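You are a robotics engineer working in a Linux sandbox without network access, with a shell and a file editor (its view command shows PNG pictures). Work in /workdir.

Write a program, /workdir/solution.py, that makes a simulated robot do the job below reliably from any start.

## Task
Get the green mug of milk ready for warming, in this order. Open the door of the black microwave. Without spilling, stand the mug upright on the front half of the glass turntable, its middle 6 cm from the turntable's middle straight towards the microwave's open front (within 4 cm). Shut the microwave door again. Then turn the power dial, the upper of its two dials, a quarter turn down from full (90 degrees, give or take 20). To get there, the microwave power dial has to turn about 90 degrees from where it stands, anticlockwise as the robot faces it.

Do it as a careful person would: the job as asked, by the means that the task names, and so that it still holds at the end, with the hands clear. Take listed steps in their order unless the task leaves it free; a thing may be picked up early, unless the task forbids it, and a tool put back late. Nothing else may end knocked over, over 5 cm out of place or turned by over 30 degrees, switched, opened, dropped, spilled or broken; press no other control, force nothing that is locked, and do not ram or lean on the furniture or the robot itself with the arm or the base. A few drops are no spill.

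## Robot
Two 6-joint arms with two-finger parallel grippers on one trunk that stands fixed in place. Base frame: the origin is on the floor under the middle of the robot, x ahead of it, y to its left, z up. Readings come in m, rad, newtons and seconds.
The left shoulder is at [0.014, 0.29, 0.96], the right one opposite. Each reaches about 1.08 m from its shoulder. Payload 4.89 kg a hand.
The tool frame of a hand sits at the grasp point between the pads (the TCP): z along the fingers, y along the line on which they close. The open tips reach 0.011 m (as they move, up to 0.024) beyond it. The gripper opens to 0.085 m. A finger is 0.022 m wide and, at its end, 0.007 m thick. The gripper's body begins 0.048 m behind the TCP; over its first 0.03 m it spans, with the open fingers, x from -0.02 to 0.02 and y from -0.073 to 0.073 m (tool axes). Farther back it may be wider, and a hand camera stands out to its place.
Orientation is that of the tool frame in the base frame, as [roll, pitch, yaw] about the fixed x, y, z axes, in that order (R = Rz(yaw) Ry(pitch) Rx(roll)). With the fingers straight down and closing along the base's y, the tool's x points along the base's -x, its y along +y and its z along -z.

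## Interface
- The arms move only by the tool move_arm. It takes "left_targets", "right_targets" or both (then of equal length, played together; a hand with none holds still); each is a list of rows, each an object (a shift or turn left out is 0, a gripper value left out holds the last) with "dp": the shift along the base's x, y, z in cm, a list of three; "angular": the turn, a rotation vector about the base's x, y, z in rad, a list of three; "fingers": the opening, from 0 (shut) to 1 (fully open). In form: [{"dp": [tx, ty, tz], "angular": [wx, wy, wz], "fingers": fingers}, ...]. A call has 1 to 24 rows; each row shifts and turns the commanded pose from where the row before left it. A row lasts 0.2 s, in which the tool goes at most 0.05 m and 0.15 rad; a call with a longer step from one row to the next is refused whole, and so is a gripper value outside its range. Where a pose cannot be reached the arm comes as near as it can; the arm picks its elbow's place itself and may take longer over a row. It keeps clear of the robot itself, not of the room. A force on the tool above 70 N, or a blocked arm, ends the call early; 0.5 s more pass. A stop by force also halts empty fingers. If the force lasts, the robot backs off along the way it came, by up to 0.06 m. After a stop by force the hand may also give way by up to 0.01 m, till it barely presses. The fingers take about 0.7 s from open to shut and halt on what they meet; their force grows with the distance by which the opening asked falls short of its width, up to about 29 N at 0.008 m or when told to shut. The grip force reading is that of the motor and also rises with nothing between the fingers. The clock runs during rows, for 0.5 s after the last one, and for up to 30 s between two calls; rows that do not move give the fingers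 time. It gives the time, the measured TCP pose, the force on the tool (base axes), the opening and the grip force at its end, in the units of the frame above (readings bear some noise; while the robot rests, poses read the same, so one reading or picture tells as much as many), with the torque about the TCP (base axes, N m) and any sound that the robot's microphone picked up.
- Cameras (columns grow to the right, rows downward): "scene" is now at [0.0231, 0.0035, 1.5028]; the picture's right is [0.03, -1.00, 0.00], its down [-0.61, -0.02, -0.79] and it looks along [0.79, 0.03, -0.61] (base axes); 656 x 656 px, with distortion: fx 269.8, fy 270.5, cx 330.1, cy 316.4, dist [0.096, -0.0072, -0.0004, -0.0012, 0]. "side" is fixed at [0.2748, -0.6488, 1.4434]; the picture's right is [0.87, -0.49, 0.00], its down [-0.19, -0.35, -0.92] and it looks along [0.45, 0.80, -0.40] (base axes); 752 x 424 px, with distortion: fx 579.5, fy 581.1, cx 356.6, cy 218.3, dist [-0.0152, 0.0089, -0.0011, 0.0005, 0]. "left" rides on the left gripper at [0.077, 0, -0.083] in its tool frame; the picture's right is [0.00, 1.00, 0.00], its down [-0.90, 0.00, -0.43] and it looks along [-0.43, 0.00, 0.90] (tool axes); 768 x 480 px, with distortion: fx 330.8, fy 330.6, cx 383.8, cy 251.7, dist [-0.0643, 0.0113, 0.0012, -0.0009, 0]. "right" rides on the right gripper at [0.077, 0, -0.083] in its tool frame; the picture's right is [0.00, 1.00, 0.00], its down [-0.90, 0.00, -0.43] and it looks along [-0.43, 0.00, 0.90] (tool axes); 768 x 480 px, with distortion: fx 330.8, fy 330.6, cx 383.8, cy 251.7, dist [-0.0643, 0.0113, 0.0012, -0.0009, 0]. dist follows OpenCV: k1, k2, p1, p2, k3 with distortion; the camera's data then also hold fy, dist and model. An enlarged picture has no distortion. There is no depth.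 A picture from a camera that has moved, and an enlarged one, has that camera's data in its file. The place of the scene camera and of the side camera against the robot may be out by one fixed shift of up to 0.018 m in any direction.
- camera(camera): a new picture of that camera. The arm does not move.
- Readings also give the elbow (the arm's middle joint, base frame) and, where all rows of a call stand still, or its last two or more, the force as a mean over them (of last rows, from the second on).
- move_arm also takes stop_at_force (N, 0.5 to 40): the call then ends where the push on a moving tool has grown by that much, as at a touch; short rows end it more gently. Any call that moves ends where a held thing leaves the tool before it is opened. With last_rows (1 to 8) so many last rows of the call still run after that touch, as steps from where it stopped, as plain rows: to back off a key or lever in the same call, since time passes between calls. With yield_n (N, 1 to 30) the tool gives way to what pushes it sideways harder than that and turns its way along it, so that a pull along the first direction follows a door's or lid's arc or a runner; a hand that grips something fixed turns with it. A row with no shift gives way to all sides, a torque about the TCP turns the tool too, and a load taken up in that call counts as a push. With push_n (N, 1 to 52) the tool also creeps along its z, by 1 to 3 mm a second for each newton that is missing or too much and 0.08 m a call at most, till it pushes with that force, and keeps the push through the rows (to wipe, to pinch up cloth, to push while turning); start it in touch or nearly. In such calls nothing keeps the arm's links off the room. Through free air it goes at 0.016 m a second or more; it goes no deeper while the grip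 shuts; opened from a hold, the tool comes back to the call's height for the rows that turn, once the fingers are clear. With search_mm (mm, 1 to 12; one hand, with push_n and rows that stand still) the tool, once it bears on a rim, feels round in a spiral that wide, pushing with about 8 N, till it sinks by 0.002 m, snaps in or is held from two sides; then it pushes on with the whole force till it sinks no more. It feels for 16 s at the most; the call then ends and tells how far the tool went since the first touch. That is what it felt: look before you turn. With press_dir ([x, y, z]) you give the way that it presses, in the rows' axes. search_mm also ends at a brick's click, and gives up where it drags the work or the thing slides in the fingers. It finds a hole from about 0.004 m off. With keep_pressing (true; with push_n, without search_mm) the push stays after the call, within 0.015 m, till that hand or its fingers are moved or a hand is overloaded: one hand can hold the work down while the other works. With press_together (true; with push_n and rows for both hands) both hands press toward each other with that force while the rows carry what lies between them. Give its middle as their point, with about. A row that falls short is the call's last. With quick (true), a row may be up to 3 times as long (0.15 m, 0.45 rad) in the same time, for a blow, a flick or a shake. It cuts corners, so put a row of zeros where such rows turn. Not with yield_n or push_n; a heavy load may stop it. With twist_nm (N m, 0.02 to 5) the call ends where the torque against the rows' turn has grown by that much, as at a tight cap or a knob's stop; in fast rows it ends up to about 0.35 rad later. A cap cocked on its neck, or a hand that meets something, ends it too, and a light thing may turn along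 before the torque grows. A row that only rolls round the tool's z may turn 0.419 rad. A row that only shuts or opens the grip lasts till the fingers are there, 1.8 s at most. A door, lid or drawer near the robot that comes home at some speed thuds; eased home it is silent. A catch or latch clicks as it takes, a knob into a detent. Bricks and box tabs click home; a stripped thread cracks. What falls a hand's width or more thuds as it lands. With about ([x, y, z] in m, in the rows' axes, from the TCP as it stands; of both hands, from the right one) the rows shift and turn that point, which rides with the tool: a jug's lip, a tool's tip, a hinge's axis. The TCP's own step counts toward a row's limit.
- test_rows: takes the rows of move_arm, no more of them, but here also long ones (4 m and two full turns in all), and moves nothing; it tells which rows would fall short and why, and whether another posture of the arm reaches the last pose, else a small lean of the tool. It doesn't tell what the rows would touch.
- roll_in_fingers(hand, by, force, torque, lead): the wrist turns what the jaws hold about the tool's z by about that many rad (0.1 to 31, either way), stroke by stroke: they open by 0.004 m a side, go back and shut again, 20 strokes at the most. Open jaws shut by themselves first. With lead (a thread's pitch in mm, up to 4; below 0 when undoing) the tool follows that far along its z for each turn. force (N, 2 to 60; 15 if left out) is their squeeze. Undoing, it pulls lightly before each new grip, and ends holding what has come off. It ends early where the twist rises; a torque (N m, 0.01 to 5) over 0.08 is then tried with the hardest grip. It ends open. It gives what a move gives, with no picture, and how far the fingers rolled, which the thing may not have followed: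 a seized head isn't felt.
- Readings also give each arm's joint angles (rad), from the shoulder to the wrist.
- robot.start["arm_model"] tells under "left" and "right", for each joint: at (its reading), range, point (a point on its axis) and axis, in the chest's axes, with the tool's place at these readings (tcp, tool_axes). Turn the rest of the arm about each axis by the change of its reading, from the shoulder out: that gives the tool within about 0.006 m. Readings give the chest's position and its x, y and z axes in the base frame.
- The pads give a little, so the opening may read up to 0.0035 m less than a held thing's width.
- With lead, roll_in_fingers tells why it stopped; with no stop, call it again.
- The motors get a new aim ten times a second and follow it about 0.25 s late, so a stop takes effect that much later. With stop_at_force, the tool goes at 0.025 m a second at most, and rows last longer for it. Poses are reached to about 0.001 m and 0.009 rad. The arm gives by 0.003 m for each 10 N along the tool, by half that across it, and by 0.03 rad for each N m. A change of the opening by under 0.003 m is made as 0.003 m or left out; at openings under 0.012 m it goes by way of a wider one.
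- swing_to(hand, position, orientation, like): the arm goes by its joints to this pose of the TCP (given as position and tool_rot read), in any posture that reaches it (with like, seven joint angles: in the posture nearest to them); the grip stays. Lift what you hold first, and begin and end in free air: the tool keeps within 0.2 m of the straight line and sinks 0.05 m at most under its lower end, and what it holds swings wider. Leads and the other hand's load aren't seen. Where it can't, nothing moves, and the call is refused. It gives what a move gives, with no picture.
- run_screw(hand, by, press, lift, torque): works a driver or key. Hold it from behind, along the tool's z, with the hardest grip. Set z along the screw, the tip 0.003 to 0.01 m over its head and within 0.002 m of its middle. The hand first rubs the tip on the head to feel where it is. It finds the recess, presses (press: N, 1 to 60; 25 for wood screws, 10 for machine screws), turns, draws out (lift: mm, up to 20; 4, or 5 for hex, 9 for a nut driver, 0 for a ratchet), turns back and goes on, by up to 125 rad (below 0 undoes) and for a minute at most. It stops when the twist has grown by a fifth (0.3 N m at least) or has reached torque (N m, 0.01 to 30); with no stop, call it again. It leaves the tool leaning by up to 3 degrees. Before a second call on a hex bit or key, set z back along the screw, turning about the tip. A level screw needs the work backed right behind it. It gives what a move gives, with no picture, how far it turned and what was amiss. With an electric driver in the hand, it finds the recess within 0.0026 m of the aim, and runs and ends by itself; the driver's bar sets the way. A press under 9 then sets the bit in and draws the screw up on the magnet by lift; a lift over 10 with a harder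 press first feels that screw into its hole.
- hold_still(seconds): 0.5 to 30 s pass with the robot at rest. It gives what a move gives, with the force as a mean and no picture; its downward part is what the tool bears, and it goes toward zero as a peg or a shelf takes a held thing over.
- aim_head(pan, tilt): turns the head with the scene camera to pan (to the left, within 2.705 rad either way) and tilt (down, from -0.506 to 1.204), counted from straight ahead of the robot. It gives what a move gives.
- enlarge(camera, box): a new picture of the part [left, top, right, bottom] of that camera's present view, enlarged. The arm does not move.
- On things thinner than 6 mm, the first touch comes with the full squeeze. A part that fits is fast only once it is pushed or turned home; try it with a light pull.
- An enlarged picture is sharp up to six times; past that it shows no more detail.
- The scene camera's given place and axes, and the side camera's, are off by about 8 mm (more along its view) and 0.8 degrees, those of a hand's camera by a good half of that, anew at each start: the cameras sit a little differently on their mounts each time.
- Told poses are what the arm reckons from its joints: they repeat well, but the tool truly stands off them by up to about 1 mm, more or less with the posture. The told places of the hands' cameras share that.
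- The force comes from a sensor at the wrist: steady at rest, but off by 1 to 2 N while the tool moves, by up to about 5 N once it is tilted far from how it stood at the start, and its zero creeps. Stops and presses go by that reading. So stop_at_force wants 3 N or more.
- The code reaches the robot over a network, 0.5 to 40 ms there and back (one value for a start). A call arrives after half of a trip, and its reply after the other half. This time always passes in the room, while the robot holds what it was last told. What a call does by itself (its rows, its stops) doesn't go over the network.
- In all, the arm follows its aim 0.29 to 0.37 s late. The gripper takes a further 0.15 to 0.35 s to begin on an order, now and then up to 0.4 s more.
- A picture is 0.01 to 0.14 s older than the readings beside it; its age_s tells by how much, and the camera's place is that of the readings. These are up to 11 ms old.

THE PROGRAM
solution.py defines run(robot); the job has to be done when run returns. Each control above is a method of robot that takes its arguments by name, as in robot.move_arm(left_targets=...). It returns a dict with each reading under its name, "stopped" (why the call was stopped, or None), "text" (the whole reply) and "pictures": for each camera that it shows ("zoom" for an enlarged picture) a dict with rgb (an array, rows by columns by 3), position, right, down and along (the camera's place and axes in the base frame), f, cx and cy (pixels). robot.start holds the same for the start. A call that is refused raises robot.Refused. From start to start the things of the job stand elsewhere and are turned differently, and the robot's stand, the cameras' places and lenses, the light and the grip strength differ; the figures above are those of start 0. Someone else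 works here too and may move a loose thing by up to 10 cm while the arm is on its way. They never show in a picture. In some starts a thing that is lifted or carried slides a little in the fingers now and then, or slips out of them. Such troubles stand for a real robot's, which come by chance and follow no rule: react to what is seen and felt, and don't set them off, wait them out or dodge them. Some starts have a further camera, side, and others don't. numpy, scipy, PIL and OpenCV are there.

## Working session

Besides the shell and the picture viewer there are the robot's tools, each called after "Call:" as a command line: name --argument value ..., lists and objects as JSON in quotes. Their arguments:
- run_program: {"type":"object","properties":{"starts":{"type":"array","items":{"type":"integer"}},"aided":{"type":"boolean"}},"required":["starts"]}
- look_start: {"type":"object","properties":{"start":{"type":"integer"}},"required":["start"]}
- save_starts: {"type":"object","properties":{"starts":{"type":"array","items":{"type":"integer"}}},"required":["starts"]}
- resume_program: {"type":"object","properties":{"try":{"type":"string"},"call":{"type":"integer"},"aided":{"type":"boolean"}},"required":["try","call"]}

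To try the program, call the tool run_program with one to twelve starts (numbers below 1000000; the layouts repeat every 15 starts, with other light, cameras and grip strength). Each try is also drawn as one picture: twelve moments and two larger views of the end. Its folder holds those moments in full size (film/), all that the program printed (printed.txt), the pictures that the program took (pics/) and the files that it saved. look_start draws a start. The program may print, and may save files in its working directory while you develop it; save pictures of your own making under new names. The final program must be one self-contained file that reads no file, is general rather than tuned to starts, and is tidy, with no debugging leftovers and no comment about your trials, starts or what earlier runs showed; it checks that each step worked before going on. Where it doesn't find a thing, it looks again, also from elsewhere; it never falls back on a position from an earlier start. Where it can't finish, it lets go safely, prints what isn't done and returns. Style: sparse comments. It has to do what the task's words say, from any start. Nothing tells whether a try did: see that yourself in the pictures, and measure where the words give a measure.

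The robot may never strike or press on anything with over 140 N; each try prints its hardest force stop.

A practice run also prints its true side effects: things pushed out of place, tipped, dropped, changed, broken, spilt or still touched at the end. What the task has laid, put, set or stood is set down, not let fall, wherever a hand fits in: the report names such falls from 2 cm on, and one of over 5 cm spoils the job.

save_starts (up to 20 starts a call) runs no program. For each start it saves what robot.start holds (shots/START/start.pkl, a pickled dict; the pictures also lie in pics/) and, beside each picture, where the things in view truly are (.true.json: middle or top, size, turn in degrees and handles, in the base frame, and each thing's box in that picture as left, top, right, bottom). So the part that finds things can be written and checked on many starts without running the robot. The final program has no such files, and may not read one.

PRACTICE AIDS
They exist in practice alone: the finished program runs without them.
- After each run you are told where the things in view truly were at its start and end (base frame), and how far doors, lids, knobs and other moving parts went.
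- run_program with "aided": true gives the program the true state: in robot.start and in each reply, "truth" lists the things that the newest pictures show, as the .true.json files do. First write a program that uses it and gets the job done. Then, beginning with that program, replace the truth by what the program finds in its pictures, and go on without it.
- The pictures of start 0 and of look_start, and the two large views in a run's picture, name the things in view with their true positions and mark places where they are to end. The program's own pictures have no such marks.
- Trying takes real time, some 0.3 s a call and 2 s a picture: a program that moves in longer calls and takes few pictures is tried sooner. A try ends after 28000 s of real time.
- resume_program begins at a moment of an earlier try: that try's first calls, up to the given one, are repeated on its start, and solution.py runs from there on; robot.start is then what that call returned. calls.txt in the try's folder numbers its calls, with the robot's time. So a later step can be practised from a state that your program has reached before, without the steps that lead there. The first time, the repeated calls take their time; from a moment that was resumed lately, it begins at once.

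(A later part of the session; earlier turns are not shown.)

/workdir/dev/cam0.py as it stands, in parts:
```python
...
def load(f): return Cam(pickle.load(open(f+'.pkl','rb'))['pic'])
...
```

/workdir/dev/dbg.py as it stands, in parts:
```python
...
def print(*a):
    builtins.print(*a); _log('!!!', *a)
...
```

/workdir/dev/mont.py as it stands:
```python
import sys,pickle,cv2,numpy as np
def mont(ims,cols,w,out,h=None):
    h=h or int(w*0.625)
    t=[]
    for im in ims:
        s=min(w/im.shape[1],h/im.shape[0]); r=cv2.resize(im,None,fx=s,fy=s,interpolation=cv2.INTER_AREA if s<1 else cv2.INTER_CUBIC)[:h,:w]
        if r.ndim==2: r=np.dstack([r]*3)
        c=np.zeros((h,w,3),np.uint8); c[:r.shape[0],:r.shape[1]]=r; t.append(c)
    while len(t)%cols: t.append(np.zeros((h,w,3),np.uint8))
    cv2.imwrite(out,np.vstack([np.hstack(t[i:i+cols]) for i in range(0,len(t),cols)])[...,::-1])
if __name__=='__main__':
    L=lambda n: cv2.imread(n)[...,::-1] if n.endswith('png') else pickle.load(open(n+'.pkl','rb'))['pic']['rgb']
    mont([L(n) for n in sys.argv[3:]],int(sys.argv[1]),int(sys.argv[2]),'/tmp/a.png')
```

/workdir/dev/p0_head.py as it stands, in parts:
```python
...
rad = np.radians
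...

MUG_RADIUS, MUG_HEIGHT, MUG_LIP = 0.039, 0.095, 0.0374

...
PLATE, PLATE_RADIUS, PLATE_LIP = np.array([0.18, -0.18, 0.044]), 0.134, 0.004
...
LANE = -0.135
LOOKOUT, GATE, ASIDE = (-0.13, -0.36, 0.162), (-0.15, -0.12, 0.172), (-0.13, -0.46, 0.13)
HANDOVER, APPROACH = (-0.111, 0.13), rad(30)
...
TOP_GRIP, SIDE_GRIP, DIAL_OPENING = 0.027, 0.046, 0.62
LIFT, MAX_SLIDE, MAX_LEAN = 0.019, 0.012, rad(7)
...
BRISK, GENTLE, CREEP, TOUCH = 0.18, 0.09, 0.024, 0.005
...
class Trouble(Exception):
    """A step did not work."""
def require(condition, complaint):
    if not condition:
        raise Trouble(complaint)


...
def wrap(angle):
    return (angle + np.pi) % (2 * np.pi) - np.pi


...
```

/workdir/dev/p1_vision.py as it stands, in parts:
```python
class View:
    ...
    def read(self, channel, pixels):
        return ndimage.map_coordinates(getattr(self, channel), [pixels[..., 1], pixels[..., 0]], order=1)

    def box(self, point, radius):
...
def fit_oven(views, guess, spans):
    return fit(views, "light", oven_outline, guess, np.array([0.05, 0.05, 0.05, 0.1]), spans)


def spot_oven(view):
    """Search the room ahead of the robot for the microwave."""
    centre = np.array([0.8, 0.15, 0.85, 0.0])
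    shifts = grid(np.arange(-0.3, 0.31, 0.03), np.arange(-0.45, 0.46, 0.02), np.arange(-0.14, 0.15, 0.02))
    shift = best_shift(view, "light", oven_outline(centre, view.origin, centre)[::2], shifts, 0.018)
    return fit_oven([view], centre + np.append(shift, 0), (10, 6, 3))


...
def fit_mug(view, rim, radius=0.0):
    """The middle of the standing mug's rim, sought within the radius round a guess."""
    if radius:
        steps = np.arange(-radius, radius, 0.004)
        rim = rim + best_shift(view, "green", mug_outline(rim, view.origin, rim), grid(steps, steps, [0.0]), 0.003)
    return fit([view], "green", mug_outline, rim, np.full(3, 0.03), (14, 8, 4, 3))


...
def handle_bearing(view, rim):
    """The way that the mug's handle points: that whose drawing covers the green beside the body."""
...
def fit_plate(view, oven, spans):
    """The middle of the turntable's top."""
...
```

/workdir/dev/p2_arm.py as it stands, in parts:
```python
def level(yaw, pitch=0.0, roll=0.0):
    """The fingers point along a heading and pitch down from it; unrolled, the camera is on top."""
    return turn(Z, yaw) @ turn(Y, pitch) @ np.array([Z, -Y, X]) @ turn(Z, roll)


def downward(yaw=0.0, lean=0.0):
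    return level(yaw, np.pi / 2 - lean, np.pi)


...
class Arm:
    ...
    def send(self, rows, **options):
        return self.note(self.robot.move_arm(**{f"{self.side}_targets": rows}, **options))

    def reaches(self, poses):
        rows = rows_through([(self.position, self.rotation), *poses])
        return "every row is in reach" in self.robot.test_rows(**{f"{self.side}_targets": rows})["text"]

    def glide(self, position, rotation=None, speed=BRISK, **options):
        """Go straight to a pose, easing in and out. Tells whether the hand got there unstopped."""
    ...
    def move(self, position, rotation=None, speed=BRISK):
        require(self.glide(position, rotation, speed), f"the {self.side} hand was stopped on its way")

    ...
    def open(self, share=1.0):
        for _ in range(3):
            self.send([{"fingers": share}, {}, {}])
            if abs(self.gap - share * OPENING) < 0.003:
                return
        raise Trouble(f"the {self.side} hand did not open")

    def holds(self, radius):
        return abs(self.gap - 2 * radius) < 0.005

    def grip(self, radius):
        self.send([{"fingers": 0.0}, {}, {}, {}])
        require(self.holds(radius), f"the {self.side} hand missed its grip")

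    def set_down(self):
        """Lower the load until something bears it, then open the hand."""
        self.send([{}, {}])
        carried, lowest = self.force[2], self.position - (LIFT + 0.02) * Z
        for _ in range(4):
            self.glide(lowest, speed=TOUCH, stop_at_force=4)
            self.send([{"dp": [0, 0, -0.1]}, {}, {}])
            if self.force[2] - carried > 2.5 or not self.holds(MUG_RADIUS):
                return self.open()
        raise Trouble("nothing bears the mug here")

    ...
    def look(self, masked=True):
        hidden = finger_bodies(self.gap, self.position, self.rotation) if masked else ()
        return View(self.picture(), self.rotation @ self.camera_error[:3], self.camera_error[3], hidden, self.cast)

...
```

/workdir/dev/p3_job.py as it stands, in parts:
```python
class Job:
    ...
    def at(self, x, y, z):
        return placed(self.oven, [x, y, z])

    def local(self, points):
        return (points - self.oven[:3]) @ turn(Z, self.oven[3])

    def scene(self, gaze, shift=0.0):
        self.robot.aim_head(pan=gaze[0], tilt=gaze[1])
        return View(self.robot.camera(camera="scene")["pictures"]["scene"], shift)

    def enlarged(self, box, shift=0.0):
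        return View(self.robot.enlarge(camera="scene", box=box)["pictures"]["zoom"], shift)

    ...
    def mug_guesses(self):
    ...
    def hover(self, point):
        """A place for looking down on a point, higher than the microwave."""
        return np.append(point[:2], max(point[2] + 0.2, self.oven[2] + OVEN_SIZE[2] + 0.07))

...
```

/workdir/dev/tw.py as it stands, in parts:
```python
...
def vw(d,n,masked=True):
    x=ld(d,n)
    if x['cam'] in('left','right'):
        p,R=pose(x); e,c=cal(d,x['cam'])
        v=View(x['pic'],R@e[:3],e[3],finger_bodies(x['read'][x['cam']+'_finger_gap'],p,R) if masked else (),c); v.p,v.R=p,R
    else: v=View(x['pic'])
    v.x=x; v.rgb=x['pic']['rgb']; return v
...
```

```bash
cd /workdir/dev; cat p3_job.py; cat dbg.py; cat tw.py; cat summ.py; cat /tmp/x1.py
```

```text
class Job:
    def __init__(self, robot):
        self.robot = robot
        self.left, self.right = Arm(robot, "left"), Arm(robot, "right")
        self.oven = self.gaze = self.scene_error = self.lookout = self.shut_angle = None
        self.rim = self.handover = self.hang = self.lean = self.plate = None
        self.blocked_yaws = []
        self.door, self.bar_grip, self.bar_tare = 0.0, BAR_GRIP, None
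        self.full_power = None

    def at(self, x, y, z):
        return placed(self.oven, [x, y, z])

    def local(self, points):
        return (points - self.oven[:3]) @ turn(Z, self.oven[3])

    def scene(self, gaze, shift=0.0):
        self.robot.aim_head(pan=gaze[0], tilt=gaze[1])
        return View(self.robot.camera(camera="scene")["pictures"]["scene"], shift)

    def enlarged(self, box, shift=0.0):
        return View(self.robot.enlarge(camera="scene", box=box)["pictures"]["zoom"], shift)

    # Finding things

    def get_ready(self):
        self.left.calibrate(np.array([0.36, 0.47, 1.27]))
        self.right.calibrate(np.array([0.36, -0.47, 1.27]))
        for self.gaze in GAZES:
            self.oven, match = spot_oven(self.scene(self.gaze))
            if match > 0.65:
                break
        require(match > 0.65, "the microwave is not in sight")
        self.scene_error = np.zeros(3)
        self.right.move(np.array([0.42, -0.4, 1.27]), downward())
        # The right wrist flips over, so that the hand can point ahead all along the microwave's front.
        self.right.swing([0.44, -0.18, 1.33], [1.79, -0.63, 2.79], [-0.41, -0.38, 0, 1.72, 0.56, 0.25, -0.16])
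        self.right.swing([0.55, -0.4, 1.27], [np.pi, -np.pi / 2, 0.0], [-0.49, -0.44, 0, 1.95, -0.07, -1.08, 0])

    def measure_oven(self):
        views = []
        for place in (LOOKOUT, GATE):
            self.right.move(self.at(*place), level(self.oven[3]))
            views.append(self.right.look())
        self.lookout = self.at(*LOOKOUT), level(self.oven[3])
        oven, match = fit_oven(views, self.oven, (40, 20, 10, 5, 3))
        require(np.linalg.norm(oven[:3] - self.oven[:3]) < 0.06, "the cameras disagree on the microwave's place")
        self.scene_error, self.oven = self.scene_error + oven[:3] - self.oven[:3], oven
        require(match > 0.5, "the microwave is not clearly seen")
        self.shut_angle, _ = fit_door(views[0], oven, rad(np.arange(-2, 2.1, 0.5)))

    def mug_guesses(self):
        if self.rim is not None:
            yield self.rim
        for gaze in GAZES:
            self.left.move(STANDBY, downward())
            view = self.scene(gaze)
            for spot in green_spots(view):
                if np.linalg.norm(spot - LEFT_SHOULDER) < 1.2:
                    zoom = self.enlarged(view.box(spot, 0.25))
                    for closer in green_spots(zoom)[:2]:
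                        rim, match = fit_mug(zoom, closer)
                        if match > 0.5 and np.linalg.norm(rim - LEFT_SHOULDER) < 1.05:
                            yield rim

    def hover(self, point):
        """A place for looking down on a point, higher than the microwave."""
        return np.append(point[:2], max(point[2] + 0.2, self.oven[2] + OVEN_SIZE[2] + 0.07))

    def survey_mug(self):
        """Find the mug from above with the left camera. Gives the way that its handle points."""
        for guess in self.mug_guesses():
            self.left.move(self.hover(guess - 0.1 * X), downward(0.0, rad(15)))
            view = self.left.look()
            rim, match = fit_mug(view, guess, 0.15)
            if match > 0.55:
                self.rim = rim
                return handle_bearing(view, rim)
        raise Trouble("the mug is not in sight")

    def find_handover(self):
        """The place on the counter that is nearest to the right hand and clear of the edges."""
        wanted = np.append(self.at(*HANDOVER, 0.0)[:2], self.rim[2])
        views = []
        for offset in ([-0.02, 0.02, 0], [-0.02, -0.02, 0], [-0.05, -0.04, 0], [-0.05, 0, 0]):
            self.left.move(self.hover(wanted + offset), downward())
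            views.append(self.left.look())
            if len(views) > 1:
                corner, clarity = counter_corner(views[-2:], self.rim - MUG_HEIGHT * Z, self.oven[3])
                if clarity > 0.03:
                    return self.at(*np.maximum(self.local(corner)[:2] + MUG_RADIUS + 0.01, HANDOVER), 0.0)[:2]
        raise Trouble("the counter's corner is not in sight")

    # The mug on the counter

    def fetch_mug(self):
        self.right.move(self.at(*GATE), level(self.oven[3]))
        approach = self.oven[3] + APPROACH
        for _ in range(4):
            handle = self.survey_mug()
            if self.handover is None:
                self.handover = self.find_handover()
            if np.linalg.norm(self.rim[:2] - self.handover) < 0.015 and abs(wrap(approach - handle)) < rad(18):
                break
            self.shift_mug(handle, *self.plan_shift(handle, approach))
        else:
            raise Trouble("the mug does not stay where it is put")
        self.left.move(STANDBY, downward())
        try:
            self.embrace_mug(approach, 0.025)
            self.lift_mug()
        except Trouble:
            self.leave_mug()
            raise

    def plan_shift(self, handle, approach):
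        """The hand's yaw for gripping the mug from above, that for setting it down, and its lean."""
        plans = []
        for yaw, lean in itertools.product(rad(np.arange(-70, 71, 10)), rad([0, 15, 30])):
            wanted = wrap(yaw + approach - handle)
            end = np.clip(wanted, -rad(135), rad(135))
            blocked = sum(abs(yaw - other) < rad(25) for other in self.blocked_yaws)
            if abs(np.sin(handle - yaw)) < 0.72:
                plans.append((abs(yaw) + 4 * lean + 6 * abs(wanted - end) + blocked, yaw, end, lean))
        above = self.rim + 0.05 * Z
        for _, yaw, end, lean in sorted(plans):
            poses = [(above, downward(yaw, lean))]
            poses += [(np.append(self.handover, above[2]), downward(a, lean)) for a in np.linspace(yaw, end, 5)]
            hand = self.local(np.concatenate([p + HAND_CORNERS @ r.T for p, r in poses]))
            clear = np.maximum(-hand[:, 0], hand[:, 1]).min() > 0.015
            if clear and self.left.reaches([(p + 0.025 * X, r) for p, r in poses]):
                return yaw, end, lean
        raise Trouble("the mug is out of reach")

    def shift_mug(self, handle, yaw, end, lean):
        """Take the mug from above with the left hand and stand it, turned, at the handover."""
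        left = self.left
        left.move(self.hover(self.rim - 0.1 * X), downward(0.0, rad(15)))
        left.move(self.rim + 0.045 * Z, downward(yaw, lean), GENTLE)
        try:
            view = left.look()
            rim, match = fit_mug(view, self.rim, 0.03)
            require(match > 0.45 and np.linalg.norm(rim - self.rim) < 0.02
                    and abs(wrap(handle_bearing(view, rim) - handle)) < rad(20), "the mug is not where it was seen")
            left.move(rim + 0.02 * Z, speed=GENTLE)
            if not left.glide(rim - TOP_GRIP * Z, speed=CREEP, stop_at_force=5):
                self.blocked_yaws.append(yaw)
                raise Trouble("the left hand touched something")
            standing = self.rim_in_left_hand()
            left.grip(MUG_RADIUS)
            left.move(left.position + LIFT * Z, speed=CREEP)
            require(self.rim_in_left_hand()[2] - standing[2] > LIFT / 3, "the mug did not come along")
            self.rim = np.append(self.handover, rim[2])
            over = np.append(self.handover, left.position[2])
            for angle in np.linspace(yaw, end, 3):
                left.move(over, downward(angle, lean), GENTLE)
        finally:
            if left.holds(MUG_RADIUS):
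                left.set_down()
            left.open()
            left.move(np.append(left.position[:2], self.rim[2] + 0.045), speed=GENTLE)

    def rim_in_left_hand(self):
        rim, match = fit_mug(self.left.look(), self.left.position + TOP_GRIP * Z)
        require(match > 0.35 and np.linalg.norm((rim - self.left.position)[:2]) < 0.01,
                "the mug is not between the left fingers")
        return rim

    # The mug in the right hand

    def embrace_mug(self, yaw, tolerance):
        """Bring the open right fingers round the standing mug from the side."""
        drop, ahead = (MUG_HEIGHT - SIDE_GRIP) * Z, heading(yaw)
        self.right.move(self.rim - drop - 0.09 * ahead + 0.015 * Z, level(yaw), GENTLE)
        rim, match = fit_mug(self.right.look(), self.rim, 0.03)
        require(match > 0.5 and np.linalg.norm(rim - self.rim) < tolerance, "the mug is not where it was seen")
        self.rim = rim
        self.right.move(rim - drop - 0.06 * ahead, level(yaw), GENTLE)
        self.right.creep(rim - drop, level(yaw))

    def check_hold(self):
        """Measure how far the mug's foot hangs under the right hand. Tells whether that is a good hold."""
        rim, self.lean, match = fit_held_mug(self.right.look(masked=False), self.right.position)
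        require(match > 0.4, "the mug is not between the right fingers")
        self.rim, self.hang = rim, self.right.position[2] - rim[2] + MUG_HEIGHT
        return self.hang < SIDE_GRIP + MAX_SLIDE and self.lean < MAX_LEAN

    def lift_mug(self):
        right = self.right
        for _ in range(3):
            self.check_hold()
            right.creep(right.position + (SIDE_GRIP - self.hang) * Z)
            right.grip(MUG_RADIUS)
            if right.glide(right.position + LIFT * Z, speed=CREEP) and self.check_hold():
                return
            right.set_down()
        raise Trouble("the mug keeps slipping")

    def leave_mug(self):
        right = self.right
        if right.holds(MUG_RADIUS):
            right.set_down()
        right.open()
        right.back_off(np.clip(0.09 - (self.rim - right.position) @ right.rotation[:, 2], 0, 0.09))

    def regain_mug(self):
        """If the mug is no longer in the right hand, take it again where it stands."""
        self.right.send([{}])
        if not self.right.holds(MUG_RADIUS):
            ahead = self.right.rotation[:, 2]
            self.leave_mug()
            self.rim = self.right.position + 0.09 * ahead + (MUG_HEIGHT - self.hang) * Z
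            self.embrace_mug(bearing(ahead), 0.05)
            self.lift_mug()

    def carry(self, x, y, foot, yaw=0.0):
        """Bring the middle of the mug's foot to a place in the microwave's frame."""
        self.right.move(self.at(x, y, foot + self.hang), level(self.oven[3] + yaw), GENTLE)

    def park_mug(self):
        """Carry the mug low along the microwave's front, out of the door's way."""
        self.regain_mug()
        _, y, foot = self.local(self.right.position - self.hang * Z)
        self.carry(LANE, min(y, -0.04), foot)
        self.check_hold()
        self.carry(LANE, min(y, GATE[1]), LOW)
        self.carry(LANE, REST[1], LOW)

    def rest_mug(self):
        """Stand the parked mug on the top that bears the microwave."""
        self.right.creep(self.at(*REST, LOW + self.hang))
        self.right.set_down()

    def insert_mug(self, x, y, top):
        right = self.right
        foot = top + PLATE_LIP + LIFT
        self.carry(LANE, y, LOW)
        self.carry(REST[0], y, LOW)
        self.carry(-0.06, y, foot)
        require(self.check_hold(), "the mug has slid in the fingers")
        for _ in range(3):
            goal = self.at(x, y, min(foot + self.hang, CEILING - HAND_TOP))
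            right.creep(np.append(right.position[:2], goal[2]))
            if right.glide(goal, speed=CREEP, stop_at_force=6) or np.linalg.norm(goal - right.position) < 0.008:
                return
            self.check_hold()
            require(self.lean < MAX_LEAN, "the mug has tilted in the fingers")
        raise Trouble("the mug does not go in")

    def load_mug(self):
        right = self.right
        self.regain_mug()
        if self.local(right.position)[0] > LANE + 0.01 or not self.check_hold():
            self.park_mug()
            if not self.check_hold():
                self.rest_mug()
                self.lift_mug()
                self.carry(LANE, REST[1], LOW)
        x, y, top = self.local(self.plate) - PLATE_OFFSET * X
        self.insert_mug(x, y, top)
        right.set_down()
        right.back_off(0.09)
        self.rim = self.at(x, y, top + MUG_HEIGHT)
        rim, match = fit_mug(right.look(), self.rim, 0.03)
        require(match > 0.5 and np.linalg.norm(rim - self.rim) < 0.02, "the mug is not in its place")
        right.move(self.at(LANE, y, top + LIFT + SIDE_GRIP), speed=GENTLE)

    # The door

    def bar_pose(self, angle, back=0.0):
        door = door_pose(self.oven, angle)
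        rotation = level(door[3] - rad(25), rad(45), np.pi)
        return placed(door, self.bar_grip) - back * rotation[:, 2], rotation

    def take_bar(self):
        left = self.left
        self.bar_grip = BAR_GRIP
        left.move(*self.bar_pose(self.door, 0.25))
        left.open(0.5)
        for _ in range(3):
            left.move(*self.bar_pose(self.door, 0.08), GENTLE)
            angles = np.arange(max(self.door - rad(15), -rad(4)), self.door + rad(15), rad(0.5))
            seen, match = fit_door(left.look(), self.oven, angles)
            require(match > 0.4, "the door's bar is not in sight")
            if abs(seen - self.door) < rad(3.5):
                break
            self.door = max(seen, 0.0)
        position, rotation = self.bar_pose(self.door)
        sideways = rotation[:, 1] * ((self.bar_pose(seen)[0] - position) @ rotation[:, 1])
        self.bar_grip = BAR_GRIP + sideways @ turn(Z, self.oven[3] - self.door)
        left.move(*self.bar_pose(self.door, 0.05), GENTLE)
        left.creep(*self.bar_pose(self.door))
        self.bar_tare = left.force @ left.rotation
        left.grip(BAR_RADIUS)

    def leave_bar(self):
        self.left.open(0.5)
        self.left.move(*self.bar_pose(self.door, 0.08), GENTLE)
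        self.left.move(*self.bar_pose(self.door, 0.25))

    def bar_force(self):
        """The bar's push on the left hand, in the door's axes."""
        return (self.left.force - self.left.rotation @ self.bar_tare) @ turn(Z, self.oven[3] - self.door)

    def swing_door(self, goal, step):
        """Lead the door round its hinge, giving way across the arc. Tells whether the catch clicked."""
        clicked = False
        for angle in np.linspace(self.door, goal, int(abs(goal - self.door) / rad(15)) + 2)[1:]:
            poses = [self.bar_pose(self.door)]
            self.bar_grip = self.bar_grip + np.clip(GIVE * self.bar_force(), -0.003, 0.003) * [0, 1, 1]
            poses += map(self.bar_pose, np.linspace(self.door, angle, int(abs(angle - self.door) / step) + 2)[1:])
            reply = self.left.send(rows_through(poses))
            require(not reply["stopped"] and self.left.holds(BAR_RADIUS), "the door did not follow the hand")
            self.door, clicked = angle, clicked or "click" in reply["text"]
        return clicked

    def open_door(self):
        try:
            self.take_bar()
            self.swing_door(max(self.door, rad(4)), rad(0.4))
            self.swing_door(rad(90), rad(4))
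        except Trouble:
            self.leave_bar()
            raise

    def find_plate(self):
        view = self.scene(self.gaze, self.scene_error)
        zoom = self.enlarged(view.box(self.at(0.08, -0.226, 0.14), 0.33), self.scene_error)
        self.plate, match = fit_plate(zoom, self.oven, (12, 6, 3))
        require(match > 0.68, "the turntable is not in sight")

    def shut_door(self):
        self.right.move(self.at(*ASIDE))
        try:
            if not self.left.holds(BAR_RADIUS):
                self.take_bar()
            self.swing_door(min(self.door, rad(4)), rad(4))
            clicked = self.swing_door(min(self.door, rad(1.5)), rad(0.5))
            while not clicked and self.bar_force()[0] > -45 and self.door > -rad(4):
                clicked = self.swing_door(self.door - rad(0.4), rad(0.5))
            self.swing_door(self.door - rad(0.3), rad(0.5))
            self.swing_door(0.0, rad(0.5))
        finally:
            self.leave_bar()
        self.left.move(STANDBY, downward())
        self.right.move(*self.lookout, GENTLE)
        seen, match = fit_door(self.right.look(), self.oven, rad(np.arange(-2, 12, 0.5)))
        require(match > 0.3, "the door's bar is not in sight")
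        self.door = max(seen - self.shut_angle, 0.0)
        require(self.door < rad(0.7), "the door is ajar")

    # The dial

    def read_dial(self):
        """The middle of the power dial's face, and how far it has been turned down."""
        for back in (0.09, 0.11, 0.075):
            self.right.move(self.at(-back, *POWER_DIAL[1:]), level(self.oven[3]), GENTLE)
            view = self.right.look()
            face, match = fit_dial(view, self.oven)
            if match > 0.6:
                angle = rib_angle(view, face, self.oven[3])
                if self.full_power is None:
                    self.full_power = angle
                return face, (angle - self.full_power + rad(30)) % np.pi - rad(30)
        raise Trouble("the power dial is not in sight")

    def turn_dial(self):
        right, yaw = self.right, self.oven[3]
        right.open(DIAL_OPENING)
        face, turned = self.read_dial()
        try:
            right.move(face - 0.045 * heading(yaw), level(yaw), GENTLE)
            right.creep(face - 0.01 * heading(yaw), level(yaw))
            right.grip(DIAL_RADIUS)
            right.move(right.position, right.rotation @ turn(Z, turned - rad(90)))
        finally:
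            right.open(DIAL_OPENING)
            right.back_off(0.06)
        _, turned = self.read_dial()
        require(abs(turned - rad(90)) < rad(10), f"the dial has turned by {np.degrees(turned):.0f} degrees")
        right.back_off(0.05)

    def let_go(self):
        if self.right.holds(MUG_RADIUS):
            self.park_mug()
            self.rest_mug()
            self.right.back_off(0.07)
        if self.left.holds(BAR_RADIUS):
            self.leave_bar()


def run(robot):
    job = Job(robot)
    steps = [(job.get_ready, 1, "find the microwave"),
             (job.measure_oven, 3, "measure its place"),
             (job.fetch_mug, 6, "pick up the mug"),
             (job.park_mug, 3, "carry it past the door"),
             (job.open_door, 3, "open the door"),
             (job.find_plate, 2, "find the turntable"),
             (job.load_mug, 4, "stand the mug on it"),
             (job.shut_door, 3, "shut the door"),
             (job.turn_dial, 3, "turn the power dial")]
    for index, (step, tries, name) in enumerate(steps):
        for _ in range(tries):
            try:
                step()
                break
            except (Trouble, robot.Refused) as trouble:
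                print(f"Could not {name}: {trouble}.")
        else:
            print("Not done:", ", ".join(name for _, _, name in steps[index:]))
            try:
                job.let_go()
            except (Trouble, robot.Refused) as trouble:
                print(f"Could not let go: {trouble}.")
            return
    print("The mug is in the microwave, the door is shut and the power is turned down.")


# ---- development wrapper ----
import builtins, pickle, time, functools
np.set_printoptions(precision=4, suppress=True, linewidth=200)
def _log(*a):
    with open('log.txt', 'a') as f: builtins.print(*a, file=f)
def print(*a):
    builtins.print(*a); _log('!!!', *a)
class _Proxy:
    def __init__(self, robot):
        self._r, self.start, self.Refused, self._n, self._last = robot, robot.start, robot.Refused, 0, robot.start
    def __getattr__(self, name):
        def call(**kw):
            self._n += 1
            r = getattr(self._r, name)(**kw)
            if name in ('camera', 'enlarge'):
                pic = list(r['pictures'].values())[0]
                pickle.dump({'pic': {k: v for k, v in pic.items() if k != 'rgb'}, 'truth': r.get('truth'), 'read': {k: v for k, v in self._last.items() if k != 'pictures'}}, open(f'{self._n:03d}.pkl', 'wb'))
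                m = [t for t in r.get('truth') or [] if t['name'] == 'mug']
                _log(f'  #{self._n}', name, kw, *[('TRUE', np.array(t['centre'])[:2] - 0.019 * heading(rad(t['yaw']))[:2], t['foot_top_z'], t['yaw'], t['tilt']) for t in m])
            elif name == 'test_rows':
                _log(f'  #{self._n} test', r['text'][:150])
            else:
                self._last = r
                s = 'left' if 'left_targets' in kw else 'right'
                extra = [l[:170] for l in r['text'].split('\n') if not l.startswith(('left_', 'right_', 'chest', 'head ', 't:')) and 'joints allow' not in l]
                _log(f'  #{self._n}', name[:4], s[0], 't', r['t'], r[s + '_position'], 'F', r[s + '_contact_force'], 'gap', r[s + '_finger_gap'], *extra)
            return r
        return call
def _traced(f, name):
    @functools.wraps(f)
    def g(*a, **k):
        t = time.process_time(); r = f(*a, **k); _log('     ', name, r, f'{time.process_time() - t:.1f}s'); return r
    return g
for _n in ('camera_error', 'fit_oven', 'fit_mug', 'fit_held_mug', 'green_spots', 'handle_bearing', 'counter_corner', 'fit_plate', 'fit_dial', 'rib_angle', 'fit_door'):
    globals()[_n] = _traced(globals()[_n], _n)
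def _entered(f, name):
    def g(self, *a, **k):
        _log(name, *a); return f(self, *a, **k)
    return g
for _n, _f in list(vars(Job).items()):
    if callable(_f) and _n not in ('__init__', 'at', 'local', 'hover', 'bar_pose', 'bar_force', 'scene', 'enlarged'):
        setattr(Job, _n, _entered(_f, _n))
_run = run
def run(robot):
    _run(_Proxy(robot))
import pickle,glob,time,sys,os,re
sys.path.insert(0,'/workdir/dev')
exec(''.join(open('/workdir/dev/'+f).read() for f in ('p0_head.py','p1_vision.py','p2_arm.py')))
from mont import mont
np.set_printoptions(precision=1,suppress=True,linewidth=200)
def ld(d,n):
    pk=sorted(glob.glob(d+'/[0-9]*.pkl')); pn=[p for p in sorted(glob.glob(d+'/pics/*.png')) if '/000_' not in p]
    i=pk.index(f'{d}/{n:03d}.pkl'); x=pickle.load(open(pk[i],'rb')); x['pic']['rgb']=np.ascontiguousarray(cv2.imread(pn[i])[...,::-1]); x['cam']=pn[i].split('_')[-1][:-4]; return x
def shots(d,fn):
    """call numbers of the pictures on which fn was run, with the enclosing method"""
    out=[];n=None;sec=None
    for l in open(d+'/log.txt'):
        m=re.match(r'\s+#(\d+) (camera|enlarge)',l)
        if m: n=int(m.group(1))
        elif l[0].isalpha(): sec=l.split()[0]
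        elif l.split()[0]==fn and (n,sec) not in out: out.append((n,sec))
    return out
def pose(x): s=x['cam']; return np.array(x['read'][s+'_position']),Rotation.from_euler('xyz',x['read'][s+'_tool_rot']).as_matrix()
def tr(x,n): return next((t for t in x['truth'] or [] if t['name']==n),None)
_c={}
def cal(d,side):
    if (d,side) not in _c:
        for n,_ in shots(d,'camera_error'):
            x=ld(d,n); _c[d,x['cam']]=camera_error(x['pic'],*pose(x))[0],View(x['pic']).cast
    return _c[d,side]
def vw(d,n,masked=True):
    x=ld(d,n)
    if x['cam'] in('left','right'):
        p,R=pose(x); e,c=cal(d,x['cam'])
        v=View(x['pic'],R@e[:3],e[3],finger_bodies(x['read'][x['cam']+'_finger_gap'],p,R) if masked else (),c); v.p,v.R=p,R
    else: v=View(x['pic'])
    v.x=x; v.rgb=x['pic']['rgb']; return v
def true_rim(x):
    m=tr(x,'mug'); p=np.array(m['centre'])-0.019*heading(rad(m['yaw'])); p[2]=m['foot_top_z'][1]; return p,m['yaw']
def draw(v,o=None,g=0.7):
    im=np.ascontiguousarray((255*(v.rgb/255.)**g).astype(np.uint8)); im[v.clear<.5]//=2
    if o is not None:
        for u in v.project(o[:,0]): cv2.circle(im,(int(round(u[0]*8)),int(round(u[1]*8))),10,(255,0,255),-1,cv2.LINE_AA,3)
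    return im
if __name__=='__main__' and len(sys.argv)>3:
    mont([ld(sys.argv[1],int(n))['pic']['rgb'] for n in sys.argv[4:]],int(sys.argv[2]),int(sys.argv[3]),'/tmp/a.png')
import sys,re,numpy as np
from numpy import array
for d in sys.argv[1:]:
    L=open(d+'/log.txt').read().split('\n'); out={}; tro=[]; pos=None; hang=[]; n=''; mx={}; sec=''; true=''
    for l in L:
        m=re.match(r'\s+#(\d+)',l)
        if m: n=m.group(1)
        if re.match(r'(fetch_mug|park_mug|open_door|load_mug|shut_door|turn_dial)',l): sec=l.split()[0][:5]
        m=re.match(r'\s+#\d+ \w+ (\w) t \S+ (\[.*?\]) F (\[.*?\]) gap \S+(.*)',l)
        if m:
            if m.group(1)=='r': pos=eval(m.group(2))
            mx[sec]=max(mx.get(sec,0),round(np.linalg.norm(eval(m.group(3)))))
            e=m.group(4).strip()
            if e and 'as was asked' not in e and e!='heard: click': tro.append('#'+n+' '+e[:110])
        m=re.match(r'\s+(camera_error|fit_\w+|counter_corner) (.*) \S+s$',l)
        if m:
            v=eval(m.group(2)); out.setdefault(m.group(1).replace('fit_','')[:6],[]).append(int(100*v[-1]))
            if m.group(1)=='fit_held_mug': hang.append(f'{1000*(pos[2]-v[0][2]+0.095):.0f}/{np.degrees(v[1]):.0f}')
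        if l.startswith('!!!') and 'is turned down' not in l: tro.append('#'+n+l[3:])
    print(d.split('/')[-1],' '.join(f'{k}:'+','.join(map(str,v)) for k,v in out.items())); print('   hang',' '.join(hang),'| F',*[f'{k}{v}' for k,v in mx.items() if k])
    for t in tro: print('   ',t)

def run(robot):
    job = Job(_Proxy(robot))
    job.get_ready()
    for place, yaw in (((-0.13, -0.36, 0.135), 0), ((-0.13, -0.36, 0.135), 15), ((-0.16, -0.24, 0.135), 0), ((-0.15, -0.12, 0.135), 0), ((-0.15, -0.12, 0.135), -12), ((-0.15, -0.03, 0.135), 0)):
        job.right.move(job.at(*place), level(job.oven[3] + rad(yaw))); job.right.picture()
```

```bash
cd /workdir; ls runs | tail -12; cat > /tmp/o1.py <<'EOF'
exec(open('/workdir/dev/tw.py').read())
ds=sorted(glob.glob('/workdir/runs/008_*'))
ds=[d for d in ds if os.path.isdir(d)]
combos=[(11,17),(13,17),(11,15,17),(13,19),(11,21),(13,15,21),(11,13,15,17,19,21)]
res={c:[] for c in combos}
for d in ds:
    sc=vw(d,6); o,m=spot_oven(sc)
    V={n:vw(d,n) for n in (11,13,15,17,19,21)}
    s=d.split('/')[-1]+f' {m:.2f}'
    for c in combos:
        ov,mt=fit_oven([V[n] for n in c],o,(40,20,10,5,3))
        t=np.array([0.824,0.128,0.858,0]); t[:2]+=np.round((ov[:2]-t[:2])/0.05)*0.05
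        e=(ov-t)*[1000,1000,1000,57.3]
        res[c].append([*e,mt*100])
for c in combos:
    a=np.array(res[c]); print(c); print(a.T)
EOF
python3 /tmp/o1.py
```

```text
007_start35
007_start36
008_start23
008_start25
008_start26
008_start28
008_start29
008_start3
008_start34
008_start35
008_start36
008_start6
(11, 17)
[[-0.3 -6.8  0.7  0.7 -2.6 -0.6 -1.5 -0.7 -1.5 -2.3]
 [ 1.1  4.8 -0.2  1.5  0.8  0.2  1.5  0.9  0.2 -0.7]
 [-0.3 -0.7 -0.5 -0.7 -0.1  0.1  0.  -0.4 -1.7 -0.1]
 [ 0.1  0.7 -0.1  0.1  0.4  0.1  0.4  0.1  0.2  0.3]
 [70.2 72.1 81.3 73.2 73.2 75.7 78.3 74.1 71.9 79.3]]
(13, 17)
[[ 0.2 -2.8  2.1  1.  -3.5  1.3 -1.6  0.5  0.7 -1.3]
 [ 1.2  4.9 -0.5  1.8  1.   0.5  1.8  0.9  0.2 -0.5]
 [-0.4 -0.5 -0.5 -0.6 -0.3 -0.1 -0.2 -0.5 -1.2  0.8]
 [-0.1  0.  -0.3 -0.1  0.5 -0.3  0.3 -0.2 -0.2  0.1]
 [70.2 74.6 77.1 70.9 73.9 75.4 78.1 75.2 68.  76.7]]
(11, 15, 17)
[[ 0.6 -2.3  1.8  1.  -2.9  0.1 -1.6 -0.3  0.5 -1.8]
 [ 1.1  4.5 -0.2  1.4  0.9  0.1  1.3  0.8  0.2 -0.8]
 [-0.2 -0.2 -0.5 -0.6  0.  -0.   0.  -0.6 -1.3 -0. ]
 [ 0.   0.1 -0.2  0.   0.5  0.   0.3  0.  -0.1  0.2]
 [73.7 73.5 81.5 74.4 74.6 73.6 76.7 75.6 61.4 76.8]]
(13, 19)
[[ 0.4 -2.7  0.7  0.9 -3.8  1.3 -1.8  0.6  1.  -1.4]
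 [ 1.2  5.  -0.3  1.8  0.8  0.5  1.6  1.1  0.2 -0.5]
 [-0.4 -0.7 -0.7 -0.9  0.  -0.1 -0.2 -0.5 -1.1  1. ]
 [-0.   0.1 -0.1 -0.1  0.5 -0.3  0.3 -0.1 -0.2  0.1]
 [66.3 73.1 69.  65.6 70.4 73.1 73.1 75.1 59.2 73.8]]
(11, 21)
[[-5.3 -7.  -6.2 -3.  -4.6 -5.9 -3.3 -6.3 -4.9 -5. ]
 [ 1.2  4.8 -0.2  1.6  1.3  0.3  1.5  1.   0.4 -0.4]
 [-0.7 -1.  -1.  -0.9 -0.2 -0.3 -0.4 -0.7 -0.1 -0.1]
 [ 0.7  0.8  0.8  0.6  0.9  0.7  0.6  0.8  0.6  0.6]
 [79.9 80.1 79.8 80.4 73.8 84.8 79.9 79.8 71.7 81.1]]
(13, 15, 21)
[[ 0.6 -3.   2.3  0.8 -3.4  1.7 -2.   0.7  2.8 -1.4]
 [ 1.1  4.8 -0.3  1.7  1.2  0.4  1.5  0.8  0.3 -0.6]
 [-0.3 -0.5 -0.4 -0.6 -0.3 -0.1 -0.4 -0.6 -0.9  0.6]
 [-0.1  0.  -0.3 -0.2  0.5 -0.3  0.2 -0.2 -0.4  0. ]
 [70.9 75.4 75.7 70.7 75.7 77.6 79.  78.9 64.6 73.9]]
(11, 13, 15, 17, 19, 21)
[[ 0.4 -2.9  1.8  0.8 -3.5  0.1 -1.9 -0.1  0.3 -1.8]
 [ 1.2  4.7 -0.3  1.5  1.   0.3  1.5  0.9  0.2 -0.6]
 [-0.3 -0.5 -0.5 -0.8 -0.1 -0.  -0.2 -0.5 -1.2  0.6]
 [ 0.   0.2 -0.2  0.   0.6 -0.   0.3 -0.  -0.1  0.2]
 [68.8 73.  76.3 69.8 75.4 71.  77.9 74.9 58.9 73.5]]
```

```bash
cd /workdir/dev; cp p3_job.py /tmp/p3_job.bak; python3 - <<'EOF'
import re
def sub(fn, a, b):
    s=open(fn).read(); assert s.count(a)==1,(fn,a,s.count(a)); open(fn,'w').write(s.replace(a,b))
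sub('p0_head.py','(-0.13, -0.36, 0.162), (-0.15, -0.12, 0.172)','(-0.13, -0.36, 0.135), (-0.15, -0.12, 0.135)')
sub('p0_head.py','MUG_RADIUS, MUG_HEIGHT, MUG_LIP = 0.039, 0.095, 0.0374','MUG_RADIUS, MUG_HEIGHT, MUG_LIP, MUG_WEIGHT = 0.039, 0.095, 0.0374, 4.2')
sub('p3_job.py','''        views = []
        for place in (LOOKOUT, GATE):
            self.right.move(self.at(*place), level(self.oven[3]))
            views.append(self.right.look())
        self.lookout = self.at(*LOOKOUT), level(self.oven[3])
''','''        self.lookout = self.at(*LOOKOUT), level(self.oven[3] + rad(15))
        views = []
        for pose in (self.lookout, (self.at(*GATE), level(self.oven[3]))):
            self.right.move(*pose)
            views.append(self.right.look())
''')
sub('p3_job.py','require(match > 0.5, "the microwave is not clearly seen")','require(match > 0.45, "the microwave is not clearly seen")')
sub('p3_job.py','''    def survey_mug(self):
        """Find the mug from above with the left camera. Gives the way that its handle points."""
        for guess in self.mug_guesses():
            self.left.move(self.hover(guess - 0.1 * X), downward(0.0, rad(15)))
            view = self.left.look()
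            rim, match = fit_mug(view, guess, 0.15)
            if match > 0.55:
                self.rim = rim
                return handle_bearing(view, rim)
''','''    def overlook(self, point):
        """Bring the left camera as steeply over a point as the arm reaches."""
        for back, lean in ((0.02, 0), (0.05, 8), (0.1, 15), (0.17, 25)):
            position, rotation = self.hover(point - back * X), downward(0.0, rad(lean))
            if self.left.reaches([(position + 0.02 * X, rotation)]):
                break
        self.left.move(position, rotation)

    def survey_mug(self):
        """Find the mug from above with the left camera. Gives the way that its handle points."""
        for guess in self.mug_guesses():
            for _ in range(3):
                self.overlook(guess)
                view = self.left.look()
                rim, match = fit_mug(view, guess, 0.15)
                if match < 0.5:
                    break
                if np.linalg.norm(rim - guess) < 0.03:
                    self.rim = rim
                    return handle_bearing(view, rim)
                guess = rim
''')
sub('p3_job.py','''        left.move(self.hover(self.rim - 0.1 * X), downward(0.0, rad(15)))
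''','''        self.overlook(self.rim)
''')
sub('p3_job.py','''            require(match > 0.45 and np.linalg.norm(rim - self.rim) < 0.02
                    and abs(wrap(handle_bearing(view, rim) - handle)) < rad(20), "the mug is not where it was seen")
''','''            require(match > 0.45 and np.linalg.norm(rim - self.rim) < 0.02
                    and abs(np.sin(handle_bearing(view, rim) - handle)) < 0.35, "the mug is not where it was seen")
''')
sub('p3_job.py','''            standing = self.rim_in_left_hand()
            left.grip(MUG_RADIUS)
            left.move(left.position + LIFT * Z, speed=CREEP)
            require(self.rim_in_left_hand()[2] - standing[2] > LIFT / 3, "the mug did not come along")
            self.rim = np.append(self.handover, rim[2])
            over = np.append(self.handover, left.position[2])
            for angle in np.linspace(yaw, end, 3):
                left.move(over, downward(angle, lean), GENTLE)
        finally:
''','''            between, match = fit_mug(left.look(), rim)
            require(match > 0.35 and np.linalg.norm((between - rim)[:2]) < 0.01, "the mug is not between the left fingers")
            empty = left.load()
            left.grip(MUG_RADIUS)
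            left.move(left.position + LIFT * Z, speed=CREEP)
            over = np.append(self.handover, left.position[2])
            for angle in np.linspace(yaw, end, 4):
                for _ in range(5):
                    require(left.load() - empty > 0.4 * MUG_WEIGHT, "the mug has slipped")
                    if left.glide(over, downward(angle, lean), CREEP, stop_at_force=3):
                        break
        finally:
''')
sub('p3_job.py','''            left.open()
            left.move(np.append(left.position[:2], self.rim[2] + 0.045), speed=GENTLE)

    def rim_in_left_hand(self):
        rim, match = fit_mug(self.left.look(), self.left.position + TOP_GRIP * Z)
        require(match > 0.35 and np.linalg.norm((rim - self.left.position)[:2]) < 0.01,
                "the mug is not between the left fingers")
        return rim
''','''            left.open()
            self.rim = np.append(left.position[:2], self.rim[2])
            left.move(self.rim + 0.045 * Z, speed=GENTLE)
''')
sub('p3_job.py','''        view = self.scene(self.gaze, self.scene_error)
        zoom = self.enlarged(view.box(self.at(0.08, -0.226, 0.14), 0.33), self.scene_error)
        self.plate, match = fit_plate(zoom, self.oven, (12, 6, 3))
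        require(match > 0.68, "the turntable is not in sight")
''','''        for pan in (0.0, 0.3, -0.3):
            view = self.scene(np.add(self.gaze, [pan, 0]), self.scene_error)
            zoom = self.enlarged(view.box(self.at(0.08, -0.226, 0.14), 0.33), self.scene_error)
            self.plate, match = fit_plate(zoom, self.oven, (12, 6, 3))
            if match > 0.6 and np.linalg.norm(self.local(self.plate) - PLATE) < 0.02:
                return
        raise Trouble("the turntable is not in sight")
''')
sub('p2_arm.py','''    def set_down(self):
        """Lower the load until something bears it, then open the hand."""
        self.send([{}, {}])
        carried, lowest = self.force[2], self.position - (LIFT + 0.02) * Z
        for _ in range(4):
            self.glide(lowest, speed=TOUCH, stop_at_force=4)
            self.send([{"dp": [0, 0, -0.1]}, {}, {}])
            if self.force[2] - carried > 2.5 or not self.holds(MUG_RADIUS):
''','''    def load(self):
        self.send([{}, {}, {}])
        return -self.force[2]

    def set_down(self):
        """Lower the mug until something bears it, then open the hand."""
        carried, lowest = self.load(), self.position - (LIFT + 0.02) * Z
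        for _ in range(4):
            self.glide(lowest, speed=TOUCH, stop_at_force=4)
            self.send([{"dp": [0, 0, -0.1]}])
            if carried - self.load() > 0.6 * MUG_WEIGHT or not self.holds(MUG_RADIUS):
''')
EOF
cat lib0.py | head -5; sed -n '/shift_mug/,/survey_mug/p' ../runs/007_start26/log.txt | head -50
```

```text
import pickle
import numpy as np
import cv2
from scipy.spatial.transform import Rotation as Rot

shift_mug -2.9321531433504733 0.5235987755982988 -2.3030313624587304 0.0
  #26 move l t 33.2 [0.5906, 0.4177, 1.201] F [-0.4, -0.5, 0.2] gap 0.0853
  #27 move l t 36.4 [0.6917, 0.4171, 1.0459] F [0.7, -0.2, -0.7] gap 0.0853
  #28 camera {'camera': 'left'}
      fit_mug (array([0.6887, 0.4165, 1.0066]), np.float64(0.7156862745098039)) 0.0s
      handle_bearing -2.9321531433504733 0.0s
  #29 move l t 38.0 [0.6878, 0.4169, 1.0269] F [0.7, 0.4, 0.1] gap 0.0853
  #30 move l t 41.1 [0.6892, 0.4164, 0.98] F [1.2, 0.7, 0.5] gap 0.0853
rim_in_left_hand
  #31 camera {'camera': 'left'}
      fit_mug (array([0.6897, 0.4173, 1.0042]), np.float64(0.84)) 0.0s
  #32 move l t 43.5 [0.6892, 0.4166, 0.9802] F [-0.1, 1.0, 3.5] gap 0.0788
  #33 move l t 45.3 [0.6897, 0.416, 0.9996] F [1.8, -1.3, 3.0] gap 0.0792
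rim_in_left_hand
  #34 camera {'camera': 'left'}
      fit_mug (array([0.6933, 0.4175, 1.0207]), np.float64(0.5319148936170213)) 0.0s
  #35 move l t 48.5 [0.5628, 0.3078, 0.9995] F [2.8, 2.7, 2.3] gap 0.0792
  #36 move l t 52.0 [0.5625, 0.3079, 0.9991] F [-0.8, 1.3, 1.4] gap 0.0792
  #37 move l t 55.4 [0.5626, 0.3079, 0.999] F [-0.1, -0.1, 0.2] gap 0.0788
  #38 move l t 56.5 [0.5626, 0.3079, 0.999] F [0.7, 0.7, 0.0] gap 0.0788
  #39 move l t 57.9 [0.5627, 0.3079, 0.999] F [0.2, 0.1, 1.0] gap 0.0788 stopped in row 4 (left hand): the force on the tool changed by as much as was asked; the commanded pose now lies on the row's line, as far along as the tool got
  #40 move l t 59.1 [0.5628, 0.3079, 0.999] F [0.6, -0.4, 2.9] gap 0.0788
  #41 move l t 60.8 [0.5626, 0.3082, 0.9981] F [0.2, -0.5, 0.1] gap 0.0853
  #42 move l t 62.0 [0.5627, 0.3082, 0.9981] F [0.8, -0.7, 0.1] gap 0.0853
  #43 move l t 63.7 [0.562, 0.308, 1.051] F [0.8, 0.8, 0.3] gap 0.0853
survey_mug
```

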